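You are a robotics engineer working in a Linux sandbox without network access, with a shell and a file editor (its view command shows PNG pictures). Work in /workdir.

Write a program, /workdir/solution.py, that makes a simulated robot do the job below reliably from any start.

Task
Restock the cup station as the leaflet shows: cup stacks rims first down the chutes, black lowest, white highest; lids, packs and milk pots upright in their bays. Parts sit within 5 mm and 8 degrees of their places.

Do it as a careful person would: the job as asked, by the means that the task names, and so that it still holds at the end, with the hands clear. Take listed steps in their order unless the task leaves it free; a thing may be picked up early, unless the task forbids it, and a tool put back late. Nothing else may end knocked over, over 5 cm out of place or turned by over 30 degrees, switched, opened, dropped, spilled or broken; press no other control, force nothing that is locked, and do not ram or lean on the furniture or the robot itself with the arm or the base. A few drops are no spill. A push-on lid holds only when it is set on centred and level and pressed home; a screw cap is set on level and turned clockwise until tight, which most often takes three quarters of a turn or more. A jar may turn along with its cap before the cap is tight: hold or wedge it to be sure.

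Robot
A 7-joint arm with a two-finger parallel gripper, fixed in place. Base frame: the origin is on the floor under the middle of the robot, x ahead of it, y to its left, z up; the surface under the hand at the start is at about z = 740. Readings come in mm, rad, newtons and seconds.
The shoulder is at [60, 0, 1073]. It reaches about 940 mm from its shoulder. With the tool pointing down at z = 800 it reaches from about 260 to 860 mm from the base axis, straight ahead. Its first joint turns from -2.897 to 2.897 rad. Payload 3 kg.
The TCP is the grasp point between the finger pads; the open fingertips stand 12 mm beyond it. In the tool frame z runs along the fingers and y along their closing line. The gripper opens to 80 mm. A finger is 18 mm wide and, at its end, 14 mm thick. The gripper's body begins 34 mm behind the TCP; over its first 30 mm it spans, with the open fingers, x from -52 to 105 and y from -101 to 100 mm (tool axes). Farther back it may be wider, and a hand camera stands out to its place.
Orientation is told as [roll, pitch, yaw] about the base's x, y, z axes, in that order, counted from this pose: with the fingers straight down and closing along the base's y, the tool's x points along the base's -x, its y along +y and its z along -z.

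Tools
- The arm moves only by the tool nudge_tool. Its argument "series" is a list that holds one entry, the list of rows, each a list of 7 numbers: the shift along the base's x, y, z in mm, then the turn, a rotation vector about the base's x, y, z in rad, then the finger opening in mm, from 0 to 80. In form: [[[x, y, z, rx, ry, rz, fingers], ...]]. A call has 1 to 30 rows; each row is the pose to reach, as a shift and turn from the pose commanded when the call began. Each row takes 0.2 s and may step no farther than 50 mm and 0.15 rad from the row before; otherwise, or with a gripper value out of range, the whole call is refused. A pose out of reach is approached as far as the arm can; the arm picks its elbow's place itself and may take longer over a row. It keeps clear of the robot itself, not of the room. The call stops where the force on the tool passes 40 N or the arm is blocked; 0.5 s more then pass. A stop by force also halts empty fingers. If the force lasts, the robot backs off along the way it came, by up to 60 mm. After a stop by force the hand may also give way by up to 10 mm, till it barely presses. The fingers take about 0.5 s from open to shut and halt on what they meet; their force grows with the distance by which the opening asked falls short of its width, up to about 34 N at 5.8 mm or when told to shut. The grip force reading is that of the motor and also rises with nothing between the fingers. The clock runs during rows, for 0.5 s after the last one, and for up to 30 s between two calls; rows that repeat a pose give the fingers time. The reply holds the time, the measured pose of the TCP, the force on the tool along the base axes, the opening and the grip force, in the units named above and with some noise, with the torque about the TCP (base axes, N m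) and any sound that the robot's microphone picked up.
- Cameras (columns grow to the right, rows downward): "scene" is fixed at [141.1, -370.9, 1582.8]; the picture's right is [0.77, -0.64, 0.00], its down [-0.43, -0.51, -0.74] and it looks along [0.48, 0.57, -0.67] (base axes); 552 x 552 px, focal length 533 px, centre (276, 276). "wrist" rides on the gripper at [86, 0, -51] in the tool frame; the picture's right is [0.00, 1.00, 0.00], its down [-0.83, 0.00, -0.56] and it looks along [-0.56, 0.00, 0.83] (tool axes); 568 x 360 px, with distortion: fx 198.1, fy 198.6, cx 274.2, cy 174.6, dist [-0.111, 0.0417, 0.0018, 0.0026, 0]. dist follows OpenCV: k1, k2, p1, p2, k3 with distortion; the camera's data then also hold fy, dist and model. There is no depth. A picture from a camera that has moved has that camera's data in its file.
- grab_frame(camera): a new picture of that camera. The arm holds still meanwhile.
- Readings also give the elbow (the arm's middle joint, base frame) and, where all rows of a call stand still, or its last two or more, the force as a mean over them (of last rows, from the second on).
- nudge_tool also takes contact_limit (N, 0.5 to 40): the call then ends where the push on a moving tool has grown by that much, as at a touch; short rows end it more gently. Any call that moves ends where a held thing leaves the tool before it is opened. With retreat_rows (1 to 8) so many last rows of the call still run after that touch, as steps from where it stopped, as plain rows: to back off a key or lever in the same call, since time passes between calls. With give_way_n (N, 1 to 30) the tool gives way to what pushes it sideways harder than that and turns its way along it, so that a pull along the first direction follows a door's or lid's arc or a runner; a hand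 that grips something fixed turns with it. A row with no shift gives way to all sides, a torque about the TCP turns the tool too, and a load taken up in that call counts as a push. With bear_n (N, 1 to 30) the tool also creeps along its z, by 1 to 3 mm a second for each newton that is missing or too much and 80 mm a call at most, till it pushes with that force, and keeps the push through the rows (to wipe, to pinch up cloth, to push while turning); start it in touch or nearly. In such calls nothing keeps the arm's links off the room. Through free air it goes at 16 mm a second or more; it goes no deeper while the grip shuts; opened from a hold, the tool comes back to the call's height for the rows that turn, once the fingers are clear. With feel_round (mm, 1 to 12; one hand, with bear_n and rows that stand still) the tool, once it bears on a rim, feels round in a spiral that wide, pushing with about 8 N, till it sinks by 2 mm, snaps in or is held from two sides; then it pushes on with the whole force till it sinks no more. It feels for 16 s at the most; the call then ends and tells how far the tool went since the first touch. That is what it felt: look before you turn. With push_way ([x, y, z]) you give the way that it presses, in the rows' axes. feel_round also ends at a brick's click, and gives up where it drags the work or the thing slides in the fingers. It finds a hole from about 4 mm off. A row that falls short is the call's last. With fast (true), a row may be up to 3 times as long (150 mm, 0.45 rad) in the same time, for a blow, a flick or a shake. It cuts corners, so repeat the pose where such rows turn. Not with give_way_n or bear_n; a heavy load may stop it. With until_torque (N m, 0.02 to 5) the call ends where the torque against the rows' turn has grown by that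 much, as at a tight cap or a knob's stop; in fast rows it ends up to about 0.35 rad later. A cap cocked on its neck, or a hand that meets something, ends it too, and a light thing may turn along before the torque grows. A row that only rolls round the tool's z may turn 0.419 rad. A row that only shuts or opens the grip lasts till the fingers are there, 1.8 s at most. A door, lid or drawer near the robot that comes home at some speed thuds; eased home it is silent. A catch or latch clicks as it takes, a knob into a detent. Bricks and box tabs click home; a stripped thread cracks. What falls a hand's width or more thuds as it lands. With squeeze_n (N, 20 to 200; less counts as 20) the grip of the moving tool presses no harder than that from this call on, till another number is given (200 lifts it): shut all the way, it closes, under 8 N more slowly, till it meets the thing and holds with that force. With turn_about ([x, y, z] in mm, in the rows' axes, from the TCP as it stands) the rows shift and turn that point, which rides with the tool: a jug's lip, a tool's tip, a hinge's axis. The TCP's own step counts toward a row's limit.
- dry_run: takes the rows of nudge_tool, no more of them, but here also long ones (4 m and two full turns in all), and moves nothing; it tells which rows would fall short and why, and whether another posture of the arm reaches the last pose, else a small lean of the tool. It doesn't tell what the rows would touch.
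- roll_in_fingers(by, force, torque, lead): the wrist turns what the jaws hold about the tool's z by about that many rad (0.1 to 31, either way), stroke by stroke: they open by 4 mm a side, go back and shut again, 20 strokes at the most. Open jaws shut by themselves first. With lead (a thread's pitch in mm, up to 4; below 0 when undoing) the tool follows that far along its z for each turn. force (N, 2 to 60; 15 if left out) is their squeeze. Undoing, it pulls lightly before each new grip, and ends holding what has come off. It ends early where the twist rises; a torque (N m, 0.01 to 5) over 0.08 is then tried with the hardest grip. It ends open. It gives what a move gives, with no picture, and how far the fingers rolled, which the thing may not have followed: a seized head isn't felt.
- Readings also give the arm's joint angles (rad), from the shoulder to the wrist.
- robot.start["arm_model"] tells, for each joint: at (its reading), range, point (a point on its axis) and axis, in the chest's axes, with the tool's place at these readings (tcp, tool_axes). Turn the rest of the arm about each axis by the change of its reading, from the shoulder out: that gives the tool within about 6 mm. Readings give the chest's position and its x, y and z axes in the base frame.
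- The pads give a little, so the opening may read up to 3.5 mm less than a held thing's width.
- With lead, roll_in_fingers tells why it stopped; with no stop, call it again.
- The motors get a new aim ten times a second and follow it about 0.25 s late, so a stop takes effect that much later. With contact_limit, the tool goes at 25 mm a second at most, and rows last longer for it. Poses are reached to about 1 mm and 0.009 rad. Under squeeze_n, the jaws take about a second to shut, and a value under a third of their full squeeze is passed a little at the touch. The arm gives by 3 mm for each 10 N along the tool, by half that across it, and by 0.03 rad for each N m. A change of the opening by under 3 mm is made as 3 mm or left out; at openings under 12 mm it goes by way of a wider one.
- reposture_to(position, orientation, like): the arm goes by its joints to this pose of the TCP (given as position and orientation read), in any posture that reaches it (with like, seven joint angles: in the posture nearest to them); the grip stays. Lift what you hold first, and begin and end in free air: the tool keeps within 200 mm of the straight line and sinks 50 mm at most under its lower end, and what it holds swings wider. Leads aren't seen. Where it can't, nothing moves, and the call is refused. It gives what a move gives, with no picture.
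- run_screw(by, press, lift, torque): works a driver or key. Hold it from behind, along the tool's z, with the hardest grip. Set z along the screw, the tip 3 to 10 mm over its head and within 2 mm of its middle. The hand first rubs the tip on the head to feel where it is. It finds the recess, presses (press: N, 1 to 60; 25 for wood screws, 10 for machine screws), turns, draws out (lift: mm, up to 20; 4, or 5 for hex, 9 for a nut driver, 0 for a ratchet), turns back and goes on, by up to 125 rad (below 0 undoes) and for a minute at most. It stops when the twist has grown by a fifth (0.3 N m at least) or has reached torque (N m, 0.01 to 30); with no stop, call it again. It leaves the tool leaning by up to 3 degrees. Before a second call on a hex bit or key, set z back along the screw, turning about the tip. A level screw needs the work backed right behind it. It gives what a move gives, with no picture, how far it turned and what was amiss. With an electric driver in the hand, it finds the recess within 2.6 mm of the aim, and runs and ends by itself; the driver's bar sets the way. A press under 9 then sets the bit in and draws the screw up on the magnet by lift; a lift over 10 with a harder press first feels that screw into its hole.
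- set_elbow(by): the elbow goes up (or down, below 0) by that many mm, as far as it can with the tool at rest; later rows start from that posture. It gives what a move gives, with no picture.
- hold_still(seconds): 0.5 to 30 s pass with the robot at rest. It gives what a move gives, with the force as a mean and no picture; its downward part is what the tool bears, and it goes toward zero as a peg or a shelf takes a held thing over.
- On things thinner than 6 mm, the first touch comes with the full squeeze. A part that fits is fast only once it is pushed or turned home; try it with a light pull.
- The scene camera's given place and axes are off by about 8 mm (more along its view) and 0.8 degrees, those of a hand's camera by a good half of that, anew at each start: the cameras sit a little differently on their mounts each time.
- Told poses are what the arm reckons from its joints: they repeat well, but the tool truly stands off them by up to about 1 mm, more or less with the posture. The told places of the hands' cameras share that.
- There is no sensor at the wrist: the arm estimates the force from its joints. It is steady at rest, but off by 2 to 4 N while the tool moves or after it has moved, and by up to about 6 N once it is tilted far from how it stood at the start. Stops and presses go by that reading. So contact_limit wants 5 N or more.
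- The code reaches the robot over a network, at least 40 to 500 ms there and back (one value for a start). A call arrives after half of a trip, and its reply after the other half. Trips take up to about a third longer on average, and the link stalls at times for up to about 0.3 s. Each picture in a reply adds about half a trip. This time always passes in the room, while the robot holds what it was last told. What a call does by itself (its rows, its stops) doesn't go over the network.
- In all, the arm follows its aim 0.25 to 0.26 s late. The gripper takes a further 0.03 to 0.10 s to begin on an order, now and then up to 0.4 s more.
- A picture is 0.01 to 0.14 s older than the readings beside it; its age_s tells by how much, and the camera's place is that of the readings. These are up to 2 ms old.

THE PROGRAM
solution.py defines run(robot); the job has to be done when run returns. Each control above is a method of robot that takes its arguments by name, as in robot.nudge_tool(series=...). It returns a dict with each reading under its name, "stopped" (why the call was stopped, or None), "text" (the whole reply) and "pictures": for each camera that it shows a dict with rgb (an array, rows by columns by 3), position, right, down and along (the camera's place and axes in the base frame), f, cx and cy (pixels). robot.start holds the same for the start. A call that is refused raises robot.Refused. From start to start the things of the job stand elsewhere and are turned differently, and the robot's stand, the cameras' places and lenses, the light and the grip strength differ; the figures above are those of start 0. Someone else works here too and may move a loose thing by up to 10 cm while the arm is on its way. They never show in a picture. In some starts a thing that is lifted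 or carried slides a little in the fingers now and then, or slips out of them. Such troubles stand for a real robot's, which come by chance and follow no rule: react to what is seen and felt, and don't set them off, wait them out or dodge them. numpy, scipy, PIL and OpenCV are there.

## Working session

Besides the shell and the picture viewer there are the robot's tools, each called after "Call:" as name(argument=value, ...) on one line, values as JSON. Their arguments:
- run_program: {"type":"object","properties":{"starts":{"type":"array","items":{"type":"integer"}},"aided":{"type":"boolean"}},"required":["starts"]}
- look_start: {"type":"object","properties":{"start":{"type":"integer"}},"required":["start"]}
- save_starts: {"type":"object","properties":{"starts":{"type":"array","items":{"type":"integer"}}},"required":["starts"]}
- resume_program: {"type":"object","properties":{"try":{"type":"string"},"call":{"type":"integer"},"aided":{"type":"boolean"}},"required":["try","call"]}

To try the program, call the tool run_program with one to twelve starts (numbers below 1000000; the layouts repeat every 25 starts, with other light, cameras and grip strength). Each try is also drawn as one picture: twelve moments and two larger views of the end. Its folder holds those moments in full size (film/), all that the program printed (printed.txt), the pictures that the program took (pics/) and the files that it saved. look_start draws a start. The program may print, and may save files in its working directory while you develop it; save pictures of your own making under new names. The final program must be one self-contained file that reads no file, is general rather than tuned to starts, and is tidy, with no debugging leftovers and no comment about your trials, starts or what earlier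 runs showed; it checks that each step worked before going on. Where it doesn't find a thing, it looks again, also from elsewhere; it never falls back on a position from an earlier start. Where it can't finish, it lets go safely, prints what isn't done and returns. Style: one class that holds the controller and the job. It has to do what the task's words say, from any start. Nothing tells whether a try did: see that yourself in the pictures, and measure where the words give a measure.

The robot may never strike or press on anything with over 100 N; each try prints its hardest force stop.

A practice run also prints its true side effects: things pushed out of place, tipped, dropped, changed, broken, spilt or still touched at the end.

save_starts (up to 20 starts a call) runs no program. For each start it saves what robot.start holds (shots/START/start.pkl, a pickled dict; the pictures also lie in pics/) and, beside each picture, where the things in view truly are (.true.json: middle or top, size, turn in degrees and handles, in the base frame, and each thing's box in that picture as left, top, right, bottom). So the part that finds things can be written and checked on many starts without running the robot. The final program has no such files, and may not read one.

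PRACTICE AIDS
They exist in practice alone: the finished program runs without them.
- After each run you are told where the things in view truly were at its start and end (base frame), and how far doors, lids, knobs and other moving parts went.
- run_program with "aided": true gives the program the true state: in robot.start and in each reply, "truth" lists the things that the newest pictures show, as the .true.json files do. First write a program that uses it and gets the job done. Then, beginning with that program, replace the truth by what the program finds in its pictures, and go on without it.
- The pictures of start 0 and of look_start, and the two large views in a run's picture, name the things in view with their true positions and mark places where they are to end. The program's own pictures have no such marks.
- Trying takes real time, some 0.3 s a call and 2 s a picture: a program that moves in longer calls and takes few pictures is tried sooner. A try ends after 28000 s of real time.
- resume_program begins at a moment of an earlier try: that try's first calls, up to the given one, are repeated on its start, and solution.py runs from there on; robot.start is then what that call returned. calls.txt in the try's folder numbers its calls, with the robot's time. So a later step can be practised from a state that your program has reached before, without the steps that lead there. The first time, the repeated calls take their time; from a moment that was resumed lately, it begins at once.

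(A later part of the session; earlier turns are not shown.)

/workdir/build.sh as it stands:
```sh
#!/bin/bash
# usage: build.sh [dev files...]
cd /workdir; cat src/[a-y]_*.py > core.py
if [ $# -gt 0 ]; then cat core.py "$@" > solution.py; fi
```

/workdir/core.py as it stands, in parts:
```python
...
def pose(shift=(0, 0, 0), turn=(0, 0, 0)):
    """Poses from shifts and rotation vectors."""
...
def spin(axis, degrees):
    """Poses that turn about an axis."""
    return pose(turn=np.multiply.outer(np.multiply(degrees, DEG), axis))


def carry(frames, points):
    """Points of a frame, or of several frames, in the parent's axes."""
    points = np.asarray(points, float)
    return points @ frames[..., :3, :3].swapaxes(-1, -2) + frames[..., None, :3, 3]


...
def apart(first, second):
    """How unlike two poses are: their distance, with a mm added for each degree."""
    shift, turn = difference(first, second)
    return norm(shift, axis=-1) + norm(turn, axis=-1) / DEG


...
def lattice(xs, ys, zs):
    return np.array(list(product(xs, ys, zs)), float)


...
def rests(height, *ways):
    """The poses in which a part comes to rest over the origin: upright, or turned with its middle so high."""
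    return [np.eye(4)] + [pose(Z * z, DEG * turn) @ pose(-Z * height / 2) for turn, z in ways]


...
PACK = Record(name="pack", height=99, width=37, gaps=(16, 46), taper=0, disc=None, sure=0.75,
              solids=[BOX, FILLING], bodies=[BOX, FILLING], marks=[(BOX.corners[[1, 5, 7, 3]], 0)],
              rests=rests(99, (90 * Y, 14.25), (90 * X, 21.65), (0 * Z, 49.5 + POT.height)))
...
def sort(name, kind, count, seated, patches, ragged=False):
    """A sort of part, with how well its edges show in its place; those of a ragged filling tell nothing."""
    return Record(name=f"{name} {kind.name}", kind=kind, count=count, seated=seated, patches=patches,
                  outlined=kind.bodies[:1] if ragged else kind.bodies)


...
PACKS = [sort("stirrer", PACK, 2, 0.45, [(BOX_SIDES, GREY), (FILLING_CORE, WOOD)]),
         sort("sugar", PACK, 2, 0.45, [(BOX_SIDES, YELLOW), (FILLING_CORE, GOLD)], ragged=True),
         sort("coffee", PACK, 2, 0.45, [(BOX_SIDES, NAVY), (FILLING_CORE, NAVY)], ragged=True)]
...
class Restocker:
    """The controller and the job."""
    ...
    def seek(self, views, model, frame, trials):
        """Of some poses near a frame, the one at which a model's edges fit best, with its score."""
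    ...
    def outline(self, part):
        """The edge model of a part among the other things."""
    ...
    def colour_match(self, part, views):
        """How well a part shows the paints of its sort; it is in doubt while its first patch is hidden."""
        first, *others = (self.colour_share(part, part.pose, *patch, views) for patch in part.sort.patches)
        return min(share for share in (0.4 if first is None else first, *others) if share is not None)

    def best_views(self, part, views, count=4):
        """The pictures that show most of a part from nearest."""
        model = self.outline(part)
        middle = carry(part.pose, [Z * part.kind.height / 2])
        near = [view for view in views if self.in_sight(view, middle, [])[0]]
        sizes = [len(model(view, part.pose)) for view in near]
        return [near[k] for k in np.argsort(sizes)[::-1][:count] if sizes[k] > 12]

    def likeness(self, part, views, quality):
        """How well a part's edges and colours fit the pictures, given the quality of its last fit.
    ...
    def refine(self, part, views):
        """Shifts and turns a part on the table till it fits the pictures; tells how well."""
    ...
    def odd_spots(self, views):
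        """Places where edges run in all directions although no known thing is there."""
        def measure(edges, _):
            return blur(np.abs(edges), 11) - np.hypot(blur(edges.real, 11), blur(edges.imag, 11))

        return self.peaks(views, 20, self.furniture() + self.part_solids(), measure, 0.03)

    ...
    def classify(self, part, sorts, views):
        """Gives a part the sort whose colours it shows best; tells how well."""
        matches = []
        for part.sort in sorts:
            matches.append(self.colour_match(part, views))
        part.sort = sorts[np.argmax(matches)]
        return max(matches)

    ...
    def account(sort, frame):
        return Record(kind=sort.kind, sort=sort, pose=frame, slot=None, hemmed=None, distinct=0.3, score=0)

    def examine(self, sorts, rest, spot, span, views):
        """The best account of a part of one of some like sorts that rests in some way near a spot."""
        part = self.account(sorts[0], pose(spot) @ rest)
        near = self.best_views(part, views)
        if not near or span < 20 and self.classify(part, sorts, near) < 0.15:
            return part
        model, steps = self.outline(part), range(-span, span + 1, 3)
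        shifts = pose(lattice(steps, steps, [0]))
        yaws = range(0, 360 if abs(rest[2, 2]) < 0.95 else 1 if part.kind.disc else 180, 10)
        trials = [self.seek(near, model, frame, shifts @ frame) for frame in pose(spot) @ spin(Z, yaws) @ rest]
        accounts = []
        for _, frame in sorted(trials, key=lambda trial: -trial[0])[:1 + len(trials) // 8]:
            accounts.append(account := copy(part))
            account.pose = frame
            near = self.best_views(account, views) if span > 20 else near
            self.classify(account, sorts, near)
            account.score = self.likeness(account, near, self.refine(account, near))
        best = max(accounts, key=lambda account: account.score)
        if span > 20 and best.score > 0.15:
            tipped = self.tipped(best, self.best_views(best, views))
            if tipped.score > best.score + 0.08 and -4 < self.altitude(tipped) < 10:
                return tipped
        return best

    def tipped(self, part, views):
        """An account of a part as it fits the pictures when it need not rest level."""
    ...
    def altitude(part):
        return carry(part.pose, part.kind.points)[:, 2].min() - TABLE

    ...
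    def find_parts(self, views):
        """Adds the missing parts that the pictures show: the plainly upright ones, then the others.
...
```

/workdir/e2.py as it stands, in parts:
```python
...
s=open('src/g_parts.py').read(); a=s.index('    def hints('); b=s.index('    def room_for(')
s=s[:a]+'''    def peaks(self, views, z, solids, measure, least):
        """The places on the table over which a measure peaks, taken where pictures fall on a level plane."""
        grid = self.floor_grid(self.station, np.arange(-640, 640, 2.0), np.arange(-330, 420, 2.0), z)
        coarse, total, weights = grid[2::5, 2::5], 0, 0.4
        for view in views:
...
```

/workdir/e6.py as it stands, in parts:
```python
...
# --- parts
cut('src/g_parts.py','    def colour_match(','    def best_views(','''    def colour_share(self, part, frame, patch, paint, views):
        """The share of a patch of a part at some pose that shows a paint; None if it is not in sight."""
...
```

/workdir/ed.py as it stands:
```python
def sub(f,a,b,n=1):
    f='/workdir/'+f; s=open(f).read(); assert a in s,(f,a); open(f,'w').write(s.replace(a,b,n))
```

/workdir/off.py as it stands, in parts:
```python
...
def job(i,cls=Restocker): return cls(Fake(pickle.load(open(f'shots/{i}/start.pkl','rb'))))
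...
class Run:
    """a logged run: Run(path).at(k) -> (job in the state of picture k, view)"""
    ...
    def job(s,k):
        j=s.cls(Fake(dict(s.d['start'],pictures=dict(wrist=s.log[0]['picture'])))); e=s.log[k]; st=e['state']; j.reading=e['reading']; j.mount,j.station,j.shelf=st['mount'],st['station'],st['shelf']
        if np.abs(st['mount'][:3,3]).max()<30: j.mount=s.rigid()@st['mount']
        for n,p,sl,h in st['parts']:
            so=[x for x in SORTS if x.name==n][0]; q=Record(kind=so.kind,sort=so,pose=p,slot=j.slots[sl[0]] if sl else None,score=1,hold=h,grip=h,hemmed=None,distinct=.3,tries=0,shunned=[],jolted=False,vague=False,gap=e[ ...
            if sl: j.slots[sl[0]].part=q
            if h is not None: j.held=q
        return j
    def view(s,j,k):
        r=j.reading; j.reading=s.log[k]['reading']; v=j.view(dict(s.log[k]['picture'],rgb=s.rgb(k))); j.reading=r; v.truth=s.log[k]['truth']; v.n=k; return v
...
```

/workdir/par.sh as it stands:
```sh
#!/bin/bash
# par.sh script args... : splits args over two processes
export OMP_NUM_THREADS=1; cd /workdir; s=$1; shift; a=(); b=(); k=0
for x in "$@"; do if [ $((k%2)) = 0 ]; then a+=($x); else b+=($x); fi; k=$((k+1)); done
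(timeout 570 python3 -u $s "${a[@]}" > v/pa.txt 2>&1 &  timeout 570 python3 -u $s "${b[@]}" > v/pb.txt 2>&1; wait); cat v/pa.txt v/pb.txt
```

View /workdir/v/a.png

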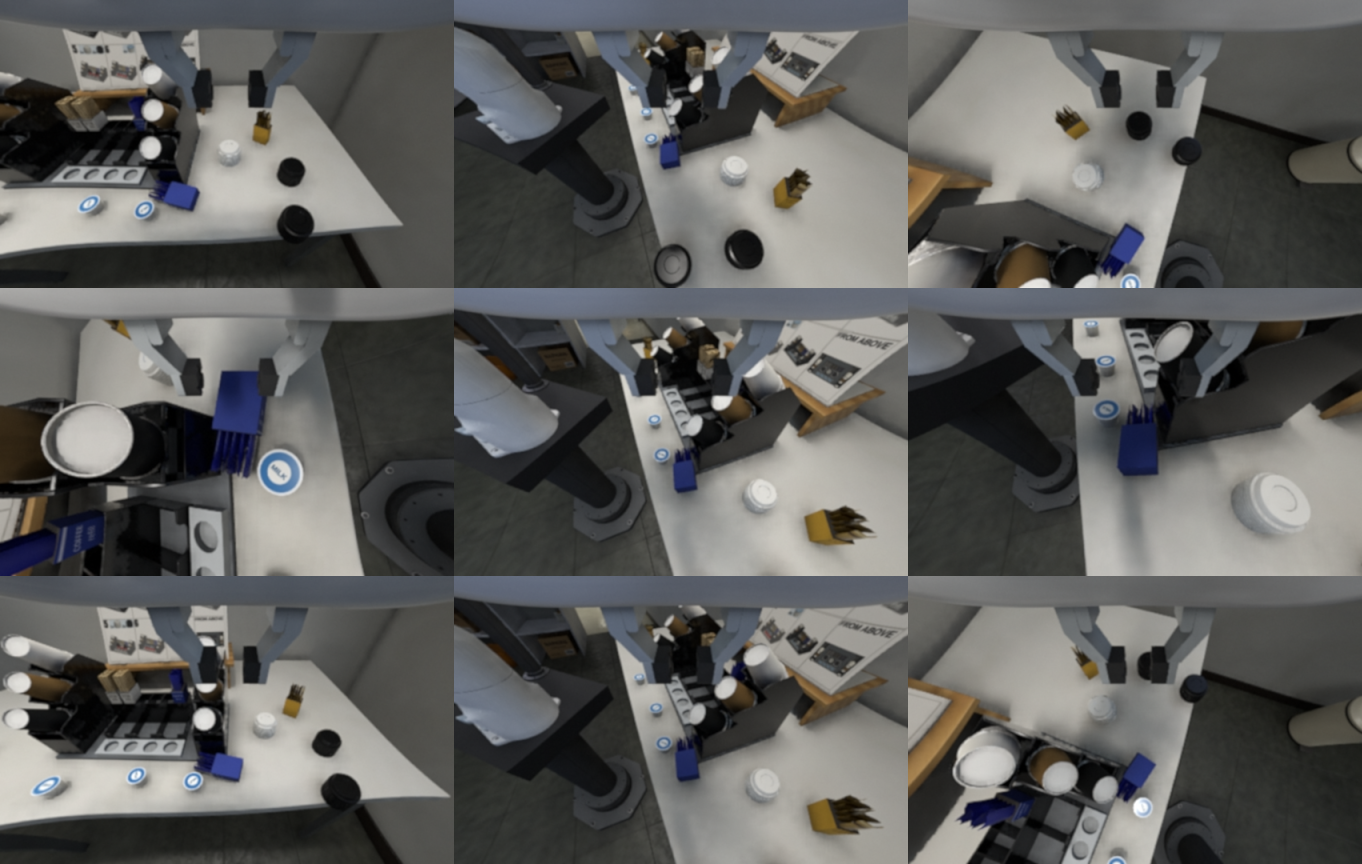

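```bash
cd /workdir && cat > a4.py <<'E'
from off import *
class J(Restocker):
    def examine(s,sorts,rest,spot,span,views):
        p=super().examine(sorts,rest,spot,span,views)
        if p.score>0.1: print('  ex',s.at(pose(spot)),span,rest[2].round(1),'->',s.at(p.pose),p.pose[2,:3].round(2),round(p.score,2))
        return p
    def at(s,p): return carry(inv(s.station),[p[:3,3]])[0].round()
r=Run('030_start224',J)
for ks in ((121,122,123),(136,137,138),(141,142,143),(151,152,153)):
    j=r.job(ks[-1]); j.parts=[p for p in j.parts if not(p.sort.name=='coffee pack' and not p.slot)]; vs=[r.view(j,k) for k in ks]; print(ks,[j.at(pose(x)) for x in j.odd_spots(vs)[:4]]); j.find_parts(vs)
E
python a4.py
```

```text
(121, 122, 123) [array([ 236., -154.,    0.]), array([ 522., -224.,    0.]), array([210., 200.,   0.]), array([ 410., -138.,    0.])]
  ex [ 198. -128.    0.] 15 [0. 0. 1. 0.] -> [ 213. -137.    0.] [0. 0. 1.] 0.32
  ex [ 236. -154.    0.] 54 [0. 0. 1. 0.] -> [ 225. -142.    0.] [0. 0. 1.] 0.38
  ex [ 236. -154.    0.] 54 [-1.   0.   0.  14.2] -> [ 182. -136.   14.] [-1.  0.  0.] 0.2
  ex [ 236. -154.    0.] 54 [ 0.   1.   0.  21.6] -> [ 248. -150.   22.] [0. 1. 0.] 0.33
  ex [ 236. -154.    0.] 54 [ 0.  0.  1. 26.] -> [ 233. -141.   26.] [0. 0. 1.] 0.23
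  ex [210. 200.   0.] 54 [ 0.  0.  1. 26.] -> [225. 206.  26.] [0. 0. 1.] 0.12
(136, 137, 138) [array([ 234., -150.,    0.]), array([  90., -148.,    0.]), array([ 174., -132.,    0.]), array([266., -60.,   0.])]
  ex [ 198. -134.    0.] 15 [0. 0. 1. 0.] -> [ 198. -137.    0.] [0. 0. 1.] 0.34
  ex [ 234. -150.    0.] 54 [0. 0. 1. 0.] -> [ 227. -141.    3.] [-0.03 -0.04  1.  ] 0.57
  ex [ 234. -150.    0.] 54 [-1.   0.   0.  14.2] -> [ 183. -135.   14.] [-1.  0.  0.] 0.16
  ex [ 234. -150.    0.] 54 [ 0.   1.   0.  21.6] -> [ 238. -154.   22.] [0. 1. 0.] 0.39
  ex [ 234. -150.    0.] 54 [ 0.  0.  1. 26.] -> [ 224. -143.   26.] [0. 0. 1.] 0.35
  ex [  90. -148.    0.] 54 [ 0.  0.  1. 26.] -> [ 93. -96.  26.] [0. 0. 1.] 0.11
  ex [ 174. -132.    0.] 54 [0. 0. 1. 0.] -> [ 227. -141.    3.] [-0.03 -0.04  1.  ] 0.57
  ex [ 174. -132.    0.] 54 [-1.   0.   0.  14.2] -> [ 183. -135.   14.] [-1.  0.  0.] 0.15
  ex [ 174. -132.    0.] 54 [ 0.   1.   0.  21.6] -> [ 238. -154.   22.] [0. 1. 0.] 0.39
  ex [ 174. -132.    0.] 54 [ 0.  0.  1. 26.] -> [ 224. -143.   26.] [0. 0. 1.] 0.35
  ex [266. -60.   0.] 54 [ 0.  0.  1. 26.] -> [ 229. -100.   26.] [0. 0. 1.] 0.1
(141, 142, 143) [array([ 232., -150.,    0.]), array([  76., -146.,    0.]), array([ 176., -134.,    0.]), array([ 100., -190.,    0.])]
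  ex [ 200. -136.    0.] 15 [0. 0. 1. 0.] -> [ 219. -138.    0.] [0. 0. 1.] 0.32
  ex [ 232. -150.    0.] 54 [0. 0. 1. 0.] -> [ 226. -143.    0.] [0. 0. 1.] 0.52
  ex [ 232. -150.    0.] 54 [-1.   0.   0.  14.2] -> [ 183. -135.   14.] [-1.  0.  0.] 0.16
  ex [ 232. -150.    0.] 54 [ 0.   1.   0.  21.6] -> [ 238. -155.   22.] [0. 1. 0.] 0.41
  ex [ 232. -150.    0.] 54 [ 0.  0.  1. 26.] -> [ 224. -144.   26.] [0. 0. 1.] 0.36
  ex [  76. -146.    0.] 54 [ 0.  0.  1. 26.] -> [ 93. -94.  26.] [0. 0. 1.] 0.11
  ex [ 176. -134.    0.] 54 [0. 0. 1. 0.] -> [ 226. -143.    0.] [0. 0. 1.] 0.52
  ex [ 176. -134.    0.] 54 [-1.   0.   0.  14.2] -> [ 183. -135.   14.] [-1.  0.  0.] 0.16
  ex [ 176. -134.    0.] 54 [ 0.   1.   0.  21.6] -> [ 238. -155.   22.] [0. 1. 0.] 0.42
  ex [ 176. -134.    0.] 54 [ 0.  0.  1. 26.] -> [ 217. -142.   26.] [0. 0. 1.] 0.29
(151, 152, 153) [array([ 232., -148.,    0.]), array([  74., -150.,    0.]), array([ 174., -132.,    0.]), array([ 382., -194.,    0.])]
  ex [ 200. -136.    0.] 15 [0. 0. 1. 0.] -> [ 217. -143.    0.] [0. 0. 1.] 0.36
  ex [ 232. -148.    0.] 54 [0. 0. 1. 0.] -> [ 225. -143.    0.] [0. 0. 1.] 0.5
  ex [ 232. -148.    0.] 54 [-1.   0.   0.  14.2] -> [ 240. -145.   18.] [-0.98 -0.18  0.01] 0.82
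  ex [ 232. -148.    0.] 54 [ 0.   1.   0.  21.6] -> [ 238. -155.   22.] [0. 1. 0.] 0.43
  ex [ 232. -148.    0.] 54 [ 0.  0.  1. 26.] -> [ 228. -100.   26.] [0. 0. 1.] 0.1
```

```bash
cd /workdir && cat > a5.py <<'E'
from off import *
class J(Restocker):
    def at(s,p): return carry(inv(s.station),[p[:3,3]])[0].round()
r=Run('030_start224',J)
for ks in ((121,122,123),(136,137,138),(141,142,143)):
    j=r.job(ks[-1]); j.parts=[p for p in j.parts if not(p.sort.name=='coffee pack' and not p.slot)]; vs=[r.view(j,k) for k in ks]; spot=j.odd_spots(vs)[0]; rest=PACK.rests[1]; span=54
    part=j.account(PACKS[2],pose(spot)@rest); near=j.best_views(part,vs); model,steps=j.outline(part),range(-span,span+1,3); shifts=pose(lattice(steps,steps,[0]))
    trials=[j.seek(near,model,f,shifts@f) for f in pose(spot)@spin(Z,range(0,360,10))@rest]; print(ks)
    for sc,f in sorted(trials,key=lambda t:-t[0])[:9]:
        a=copy(part); a.pose=f; nr=j.best_views(a,vs); cm=j.colour_match(a,nr); a.score=j.likeness(a,nr,j.refine(a,nr)); t0=time.time(); t=j.tipped(a,nr); print('  ',round(sc,2),j.at(f),(j.station[:3,:3].T@f[:3,2]).round(1),'col',round(cm,2),'score',round(a.score,2),'tipped',round(t.score,2),j.at(t.pose),round(j.altitude(t),1),round(time.time()-t0,2))
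E
python a5.py
```

```text
(121, 122, 123)
   0.83 [ 241. -145.   14.] [-1.   0.2  0. ] col 0.56 score 0.0 tipped 0.63 [ 240. -145.   17.] -1.6 0.06
   0.74 [ 181. -133.   14.] [ 1.  -0.2  0. ] col 0.08 score 0.2 tipped 0.25 [ 183. -132.   17.] -2.2 0.06
   0.71 [ 242. -141.   14.] [-1.  0.  0.] col 0.61 score 0.0 tipped 0.63 [ 240. -145.   17.] -1.6 0.06
   0.69 [ 238. -149.   14.] [-0.9  0.4  0. ] col 0.51 score 0.0 tipped 0.63 [ 240. -145.   17.] -1.6 0.06
   0.65 [ 184. -141.   14.] [ 1. -0.  0.] col 0.0 score 0.18 tipped 0.25 [ 183. -132.   17.] -2.2 0.06
   0.61 [ 184. -129.   14.] [ 0.9 -0.4  0. ] col 0.08 score 0.16 tipped 0.25 [ 183. -132.   17.] -2.2 0.06
   0.52 [ 242. -141.   14.] [-1.  -0.1  0. ] col 0.53 score 0.0 tipped 0.0 [ 240. -143.   18.] 1.2 0.06
   0.5 [ 199. -174.   14.] [0.2 1.  0. ] col 0.11 score 0.0 tipped 0.0 [ 197. -172.   11.] -3.7 0.06
   0.49 [ 207. -117.   14.] [-0. -1.  0.] col 0.0 score 0.09 tipped 0.09 [ 208. -117.   21.] -0.3 0.06
(136, 137, 138)
   0.76 [ 239. -146.   14.] [-1.   0.2  0. ] col 0.67 score 0.0 tipped 0.85 [ 240. -146.   18.] -1.4 0.06
   0.75 [ 183. -133.   14.] [ 1.  -0.2  0. ] col 0.0 score 0.16 tipped 0.18 [ 184. -133.   18.] -1.2 0.06
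   0.65 [ 240. -141.   14.] [-1.  0.  0.] col 0.69 score 0.0 tipped 0.85 [ 240. -146.   18.] -1.4 0.06
   0.64 [ 239. -152.   14.] [-0.9  0.4  0. ] col 0.56 score 0.0 tipped 0.85 [ 240. -146.   18.] -1.4 0.06
   0.62 [ 184. -140.   14.] [ 1. -0.  0.] col 0.0 score 0.15 tipped 0.18 [ 184. -133.   18.] -1.2 0.06
   0.58 [ 184. -127.   14.] [ 0.9 -0.4  0. ] col 0.03 score 0.15 tipped 0.18 [ 184. -132.   18.] -1.2 0.06
   0.45 [ 235. -159.   14.] [-0.8  0.5  0. ] col 0.47 score 0.0 tipped 0.85 [ 240. -146.   18.] -1.4 0.06
   0.43 [ 224. -120.   14.] [-0.2 -1.   0. ] col 0.0 score 0.09 tipped 0.1 [ 225. -119.   14.] -0.4 0.06
   0.41 [ 222. -120.   14.] [-0. -1.  0.] col 0.0 score 0.09 tipped 0.09 [ 224. -120.   14.] 0.0 0.06
(141, 142, 143)
   0.78 [ 241. -145.   14.] [-1.   0.2  0. ] col 0.67 score 0.0 tipped 0.8 [ 240. -146.   18.] -1.3 0.06
   0.74 [ 185. -133.   14.] [ 1.  -0.2  0. ] col 0.0 score 0.16 tipped 0.17 [ 184. -132.   17.] -1.0 0.06
   0.67 [ 243. -141.   14.] [-1.  0.  0.] col 0.67 score 0.0 tipped 0.8 [ 240. -146.   18.] -1.3 0.06
   0.65 [ 237. -152.   14.] [-0.9  0.4  0. ] col 0.58 score 0.0 tipped 0.8 [ 240. -146.   18.] -1.3 0.06
   0.63 [ 182. -140.   14.] [ 1. -0.  0.] col 0.0 score 0.16 tipped 0.17 [ 184. -132.   17.] -1.0 0.06
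   0.6 [ 184. -129.   14.] [ 0.9 -0.4  0. ] col 0.0 score 0.14 tipped 0.18 [ 184. -132.   17.] -1.0 0.06
   0.45 [ 226. -119.   14.] [-0.2 -1.   0. ] col 0.0 score 0.1 tipped 0.1 [ 225. -119.   17.] 0.1 0.06
   0.43 [ 234. -153.   14.] [-0.8  0.5  0. ] col 0.61 score 0.0 tipped 0.85 [ 240. -146.   18.] -1.4 0.06
   0.43 [ 214. -175.   14.] [0.2 1.  0. ] col 0.0 score 0.09 tipped 0.1 [ 211. -176.   13.] -1.0 0.06
```

```bash
cd /workdir && cp core.py core_old.py && cp -r src src_old4 && cat > e.py <<'E'
from ed import sub
sub('src/g_parts.py','''        accounts = []
        for _, frame in sorted(trials, key=lambda trial: -trial[0])[:1 + len(trials) // 8]:
            accounts.append(account := copy(part))
            account.pose = frame
            near = self.best_views(account, views) if span > 20 else near
            self.classify(account, sorts, near)
            account.score = self.likeness(account, near, self.refine(account, near))
        best = max(accounts, key=lambda account: account.score)
        if span > 20 and best.score > 0.15:
            tipped = self.tipped(best, self.best_views(best, views))
            if tipped.score > best.score + 0.08 and -4 < self.altitude(tipped) < 10:
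                return tipped
        return best
''','''        level, propped = [], []
        for _, frame in sorted(trials, key=lambda trial: -trial[0])[:1 + len(trials) // 8]:
            level.append(account := self.account(sorts[0], frame))
            near = self.best_views(account, views) if span > 20 else near
            match = self.classify(account, sorts, near)
            account.score = self.likeness(account, near, self.refine(account, near))
            if span > 20 and max(match, account.score) > 0.15:
                propped.append(self.tipped(account, near))
        best = max(level, key=lambda account: account.score)
        propped = [other for other in propped if other.score > best.score + 0.08 and -4 < self.altitude(other) < 10]
        return max(propped, key=lambda account: account.score, default=best)
''')
E
python e.py; ./build.sh; cat > a6.py <<'E'
from off import *
import core_old,os
def conv(j,mod):
    o=mod.Restocker.__new__(mod.Restocker); o.__dict__.update(j.__dict__); by={s.name:s for s in mod.SORTS}; o.parts=[]
    for p in j.parts: q=copy(p); q.sort=by[p.sort.name]; q.kind=q.sort.kind; o.parts.append(q)
    return o
import core
for name in sys.argv[1:]:
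    if not os.path.exists(f'runs/{name}/log.pkl'): continue
    r=Run(name); k=0; n=0; diff=0; T=[0,0]; seen=[]
    while k<len(r.log):
        if 'look_at search' not in r.log[k]['tag']: k+=1; continue
        ks=[]
        while k<len(r.log) and 'look_at search' in r.log[k]['tag']: ks.append(k); k+=1
        key=[p for _,p in r.log[ks[0]]['state']['lost']][0]
        if any(apart(key,s)<10 for s in seen) or n>=6: continue
        seen.append(key); j=r.job(ks[-1]); j.held=None; vs=[r.view(j,i) for i in ks]; out=[]
        for i,mod in enumerate((core_old,core)):
            o=conv(j,mod); m=len(o.parts); t=time.time(); o.find_parts(vs); T[i]+=time.time()-t; out.append(o.parts[m:])
        n+=1
        if len(out[0])!=len(out[1]) or any(norm((a.pose-b.pose)[:3,3])>2 for a,b in zip(*out)):
            print(name,ks[0],*[[(p.sort.name,carry(inv(j.station),[p.pose[:3,3]])[0].round().tolist(),round(float(p.pose[2,2]),1),round(float(p.score),2)) for p in x] for x in out],sep='\n    ')
    print(name,n,np.round(T),end='; ')
E
./par.sh a6.py 030_start2{24,30,22,25,26,29} 029_start2{15,16,20,12} 028_start1{24,26,28,32,34,35}
```

```text
030_start224
    121
    []
    [('coffee pack', [240.0, -145.0, 17.0], -0.0, 0.63)]
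030_start224
    136
    [('coffee pack', [227.0, -141.0, 3.0], 1.0, 0.57)]
    [('coffee pack', [240.0, -146.0, 18.0], -0.0, 0.85)]
030_start224
    141
    [('coffee pack', [226.0, -143.0, 0.0], 1.0, 0.52)]
    [('coffee pack', [240.0, -146.0, 18.0], -0.0, 0.8)]
030_start224 6 [92. 47.]; 030_start222 2 [5. 5.]; 030_start226 3 [3. 4.]; 029_start215 1 [0. 0.]; 029_start220 5 [7. 8.]; 028_start124 6 [68. 63.]; 028_start128 6 [18. 20.]; 028_start134 2 [40. 39.]; 030_start230 6 [48. 49.]; 030_start225 3 [2. 2.]; 030_start229 4 [3. 4.]; 029_start216 4 [4. 3.]; 029_start212 2 [3. 3.]; 028_start126 6 [46. 47.]; 028_start132 6 [16. 17.]; 028_start135 3 [78. 80.]; 
```

View /workdir/v/b.png

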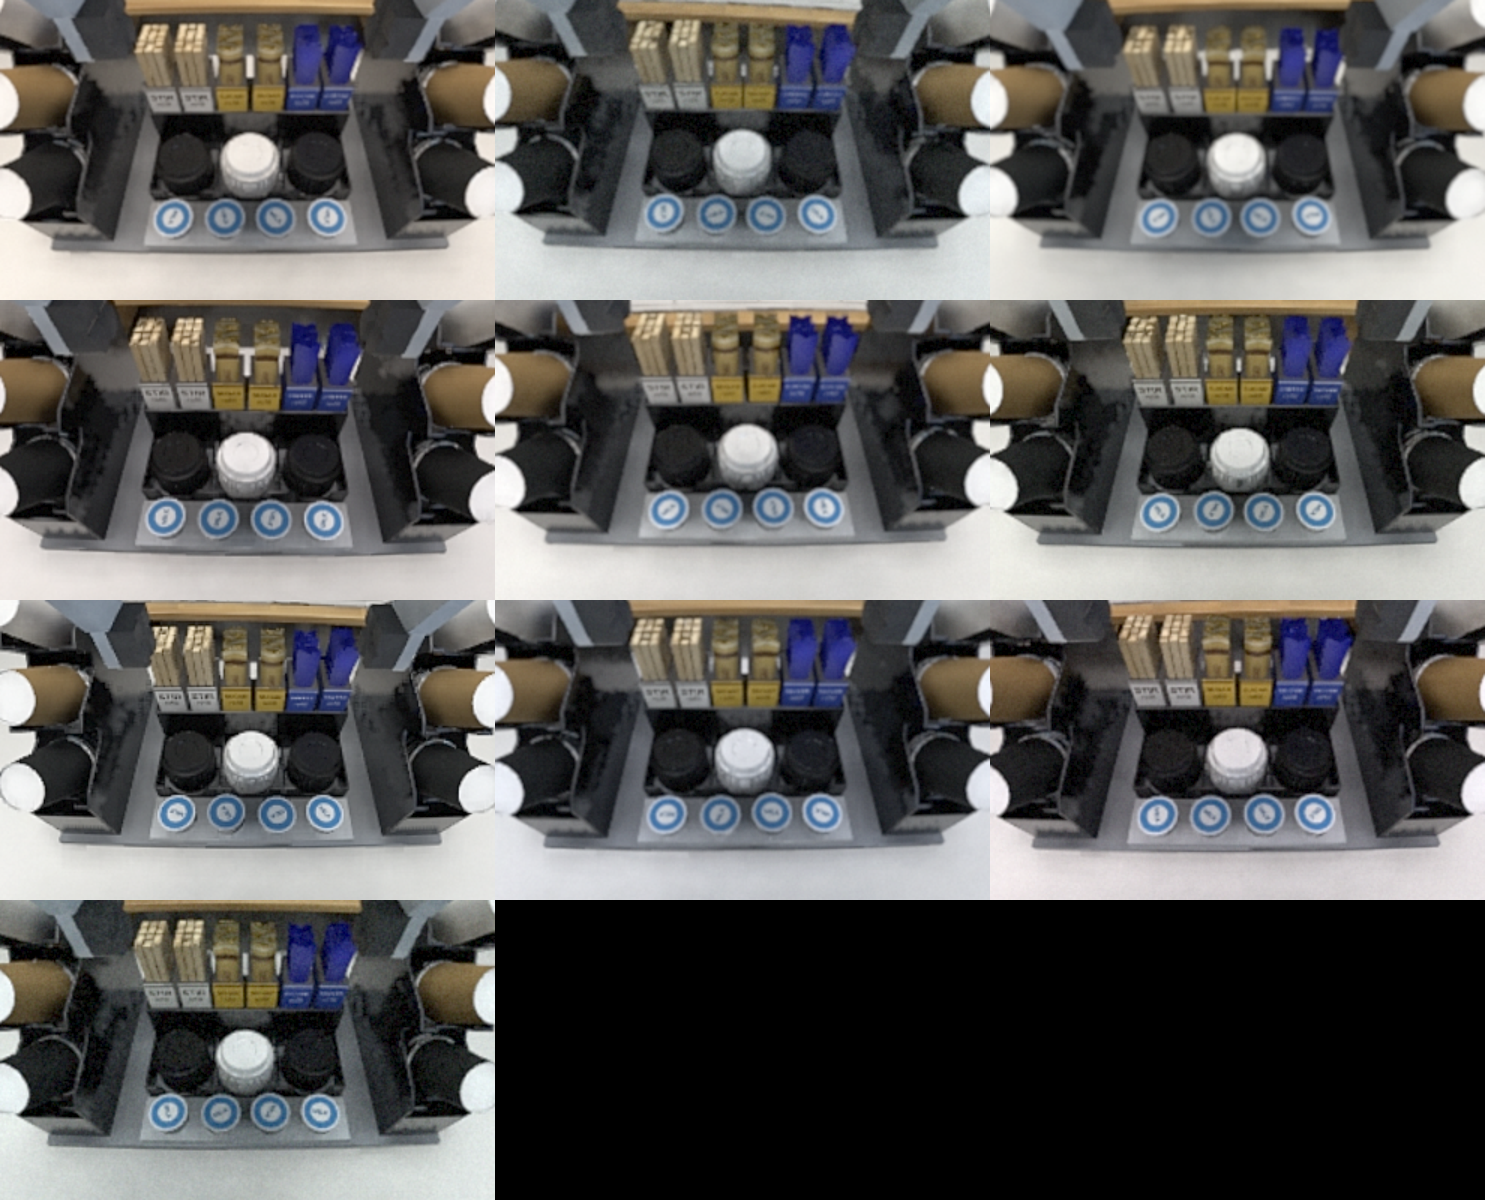

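```bash
cd /workdir && ./par.sh o12.py $(seq 1 24) | cut -c1-110 | tail -30
```

```text
1 shelf [-213.  115.  246.  122.] 19 min {'cup': (0.69, 0.31), 'pac': (0.84, 0.0), 'lid': (0.68, 0.44), 'pot':
3 shelf [-231.  168.  227.  154.] 19 min {'cup': (0.57, 0.27), 'pac': (0.76, 0.19), 'lid': (0.69, 0.45), 'pot'
5 shelf [-227.  135.  231.  157.] 19 min {'cup': (0.64, 0.27), 'pac': (0.8, 0.23), 'lid': (0.65, 0.37), 'pot':
7 shelf [-229.  175.  230.  174.] 19 min {'cup': (0.73, 0.33), 'pac': (0.88, 0.25), 'lid': (0.72, 0.45), 'pot'
9 shelf [-230.  175.  229.  175.] 19 min {'cup': (0.64, 0.24), 'pac': (0.75, 0.17), 'lid': (0.68, 0.36), 'pot'
11 shelf [-223.  184.  236.  176.] 19 min {'cup': (0.64, 0.23), 'pac': (0.79, 0.22), 'lid': (0.68, 0.43), 'pot
13 shelf [-239.  124.  220.  112.] 19 min {'cup': (0.64, 0.3), 'pac': (0.78, 0.27), 'lid': (0.69, 0.32), 'pot'
15 shelf [-243.  120.  212.  182.] 19 min {'cup': (0.62, 0.25), 'pac': (0.76, 0.2), 'lid': (0.74, 0.35), 'pot'
17 shelf [-240.  160.  219.  154.] 19 min {'cup': (0.72, 0.31), 'pac': (0.78, 0.26), 'lid': (0.65, 0.49), 'pot
19 shelf [-228.  167.  230.  145.] 19 min {'cup': (0.66, 0.19), 'pac': (0.6, 0.25), 'lid': (0.64, 0.38), 'pot'
21 shelf [-228.  129.  231.  154.] 19 min {'cup': (0.57, 0.34), 'pac': (0.71, 0.09), 'lid': (0.65, 0.41), 'pot
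23 shelf [-208.  160.  250.  131.] 19 min {'cup': (0.69, 0.35), 'pac': (0.89, 0.35), 'lid': (0.76, 0.37), 'pot
2 shelf [-253.  148.  205.  169.] 19 min {'cup': (0.71, 0.22), 'pac': (0.75, 0.37), 'lid': (0.66, 0.4), 'pot':
4 shelf [-219.  162.  240.  160.] 19 min {'cup': (0.6, 0.42), 'pac': (0.72, 0.19), 'lid': (0.6, 0.27), 'pot': 
6 shelf [-230.  174.  229.  175.] 19 min {'cup': (0.59, 0.22), 'pac': (0.8, 0.34), 'lid': (0.63, 0.61), 'pot':
8 shelf [-230.  175.  229.  175.] 19 min {'cup': (0.66, 0.33), 'pac': (0.75, 0.21), 'lid': (0.65, 0.48), 'pot'
10 shelf [-236.  184.  223.  177.] 19 min {'cup': (0.61, 0.2), 'pac': (0.69, 0.2), 'lid': (0.54, 0.33), 'pot':
12 shelf [-230.  175.  229.  175.] 19 min {'cup': (0.57, 0.37), 'pac': (0.84, 0.17), 'lid': (0.64, 0.36), 'pot
14 shelf [-230.  175.  229.  175.] 19 min {'cup': (0.66, 0.31), 'pac': (0.77, 0.21), 'lid': (0.64, 0.41), 'pot
16 shelf [-215.  138.  244.  132.] 19 min {'cup': (0.61, 0.27), 'pac': (0.87, 0.15), 'lid': (0.59, 0.39), 'pot
18 shelf [-230.  172.  229.  178.] 19 min {'cup': (0.56, 0.25), 'pac': (0.76, 0.0), 'lid': (0.64, 0.41), 'pot'
20 shelf [-236.  168.  223.  183.] 19 min {'cup': (0.65, 0.26), 'pac': (0.87, 0.17), 'lid': (0.62, 0.45), 'pot
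22 shelf [-229.  175.  230.  174.] 19 min {'cup': (0.6, 0.43), 'pac': (0.77, 0.14), 'lid': (0.63, 0.45), 'pot'
24 shelf [-232.  183.  226.  210.] 19 min {'cup': (0.56, 0.22), 'pac': (0.67, 0.22), 'lid': (0.66, 0.62), 'pot
```

```bash
cd /workdir && grep -n "propped" src/g_parts.py | head -3 && awk 'length>120{print FILENAME": "FNR": "length}' src/*.py; ./build.sh devbase.py && python -c "import solution; print('ok')"; ls runs | tail -2; df -h /workdir | tail -1
```

```text
160:        level, propped = [], []
167:                propped.append(self.tipped(account, near))
169:        propped = [other for other in propped if other.score > best.score + 0.08 and -4 < self.altitude(other) < 10]
ok
030_start230
030_start231
/dev/vda        252G  7.9G   74G  10% /
```

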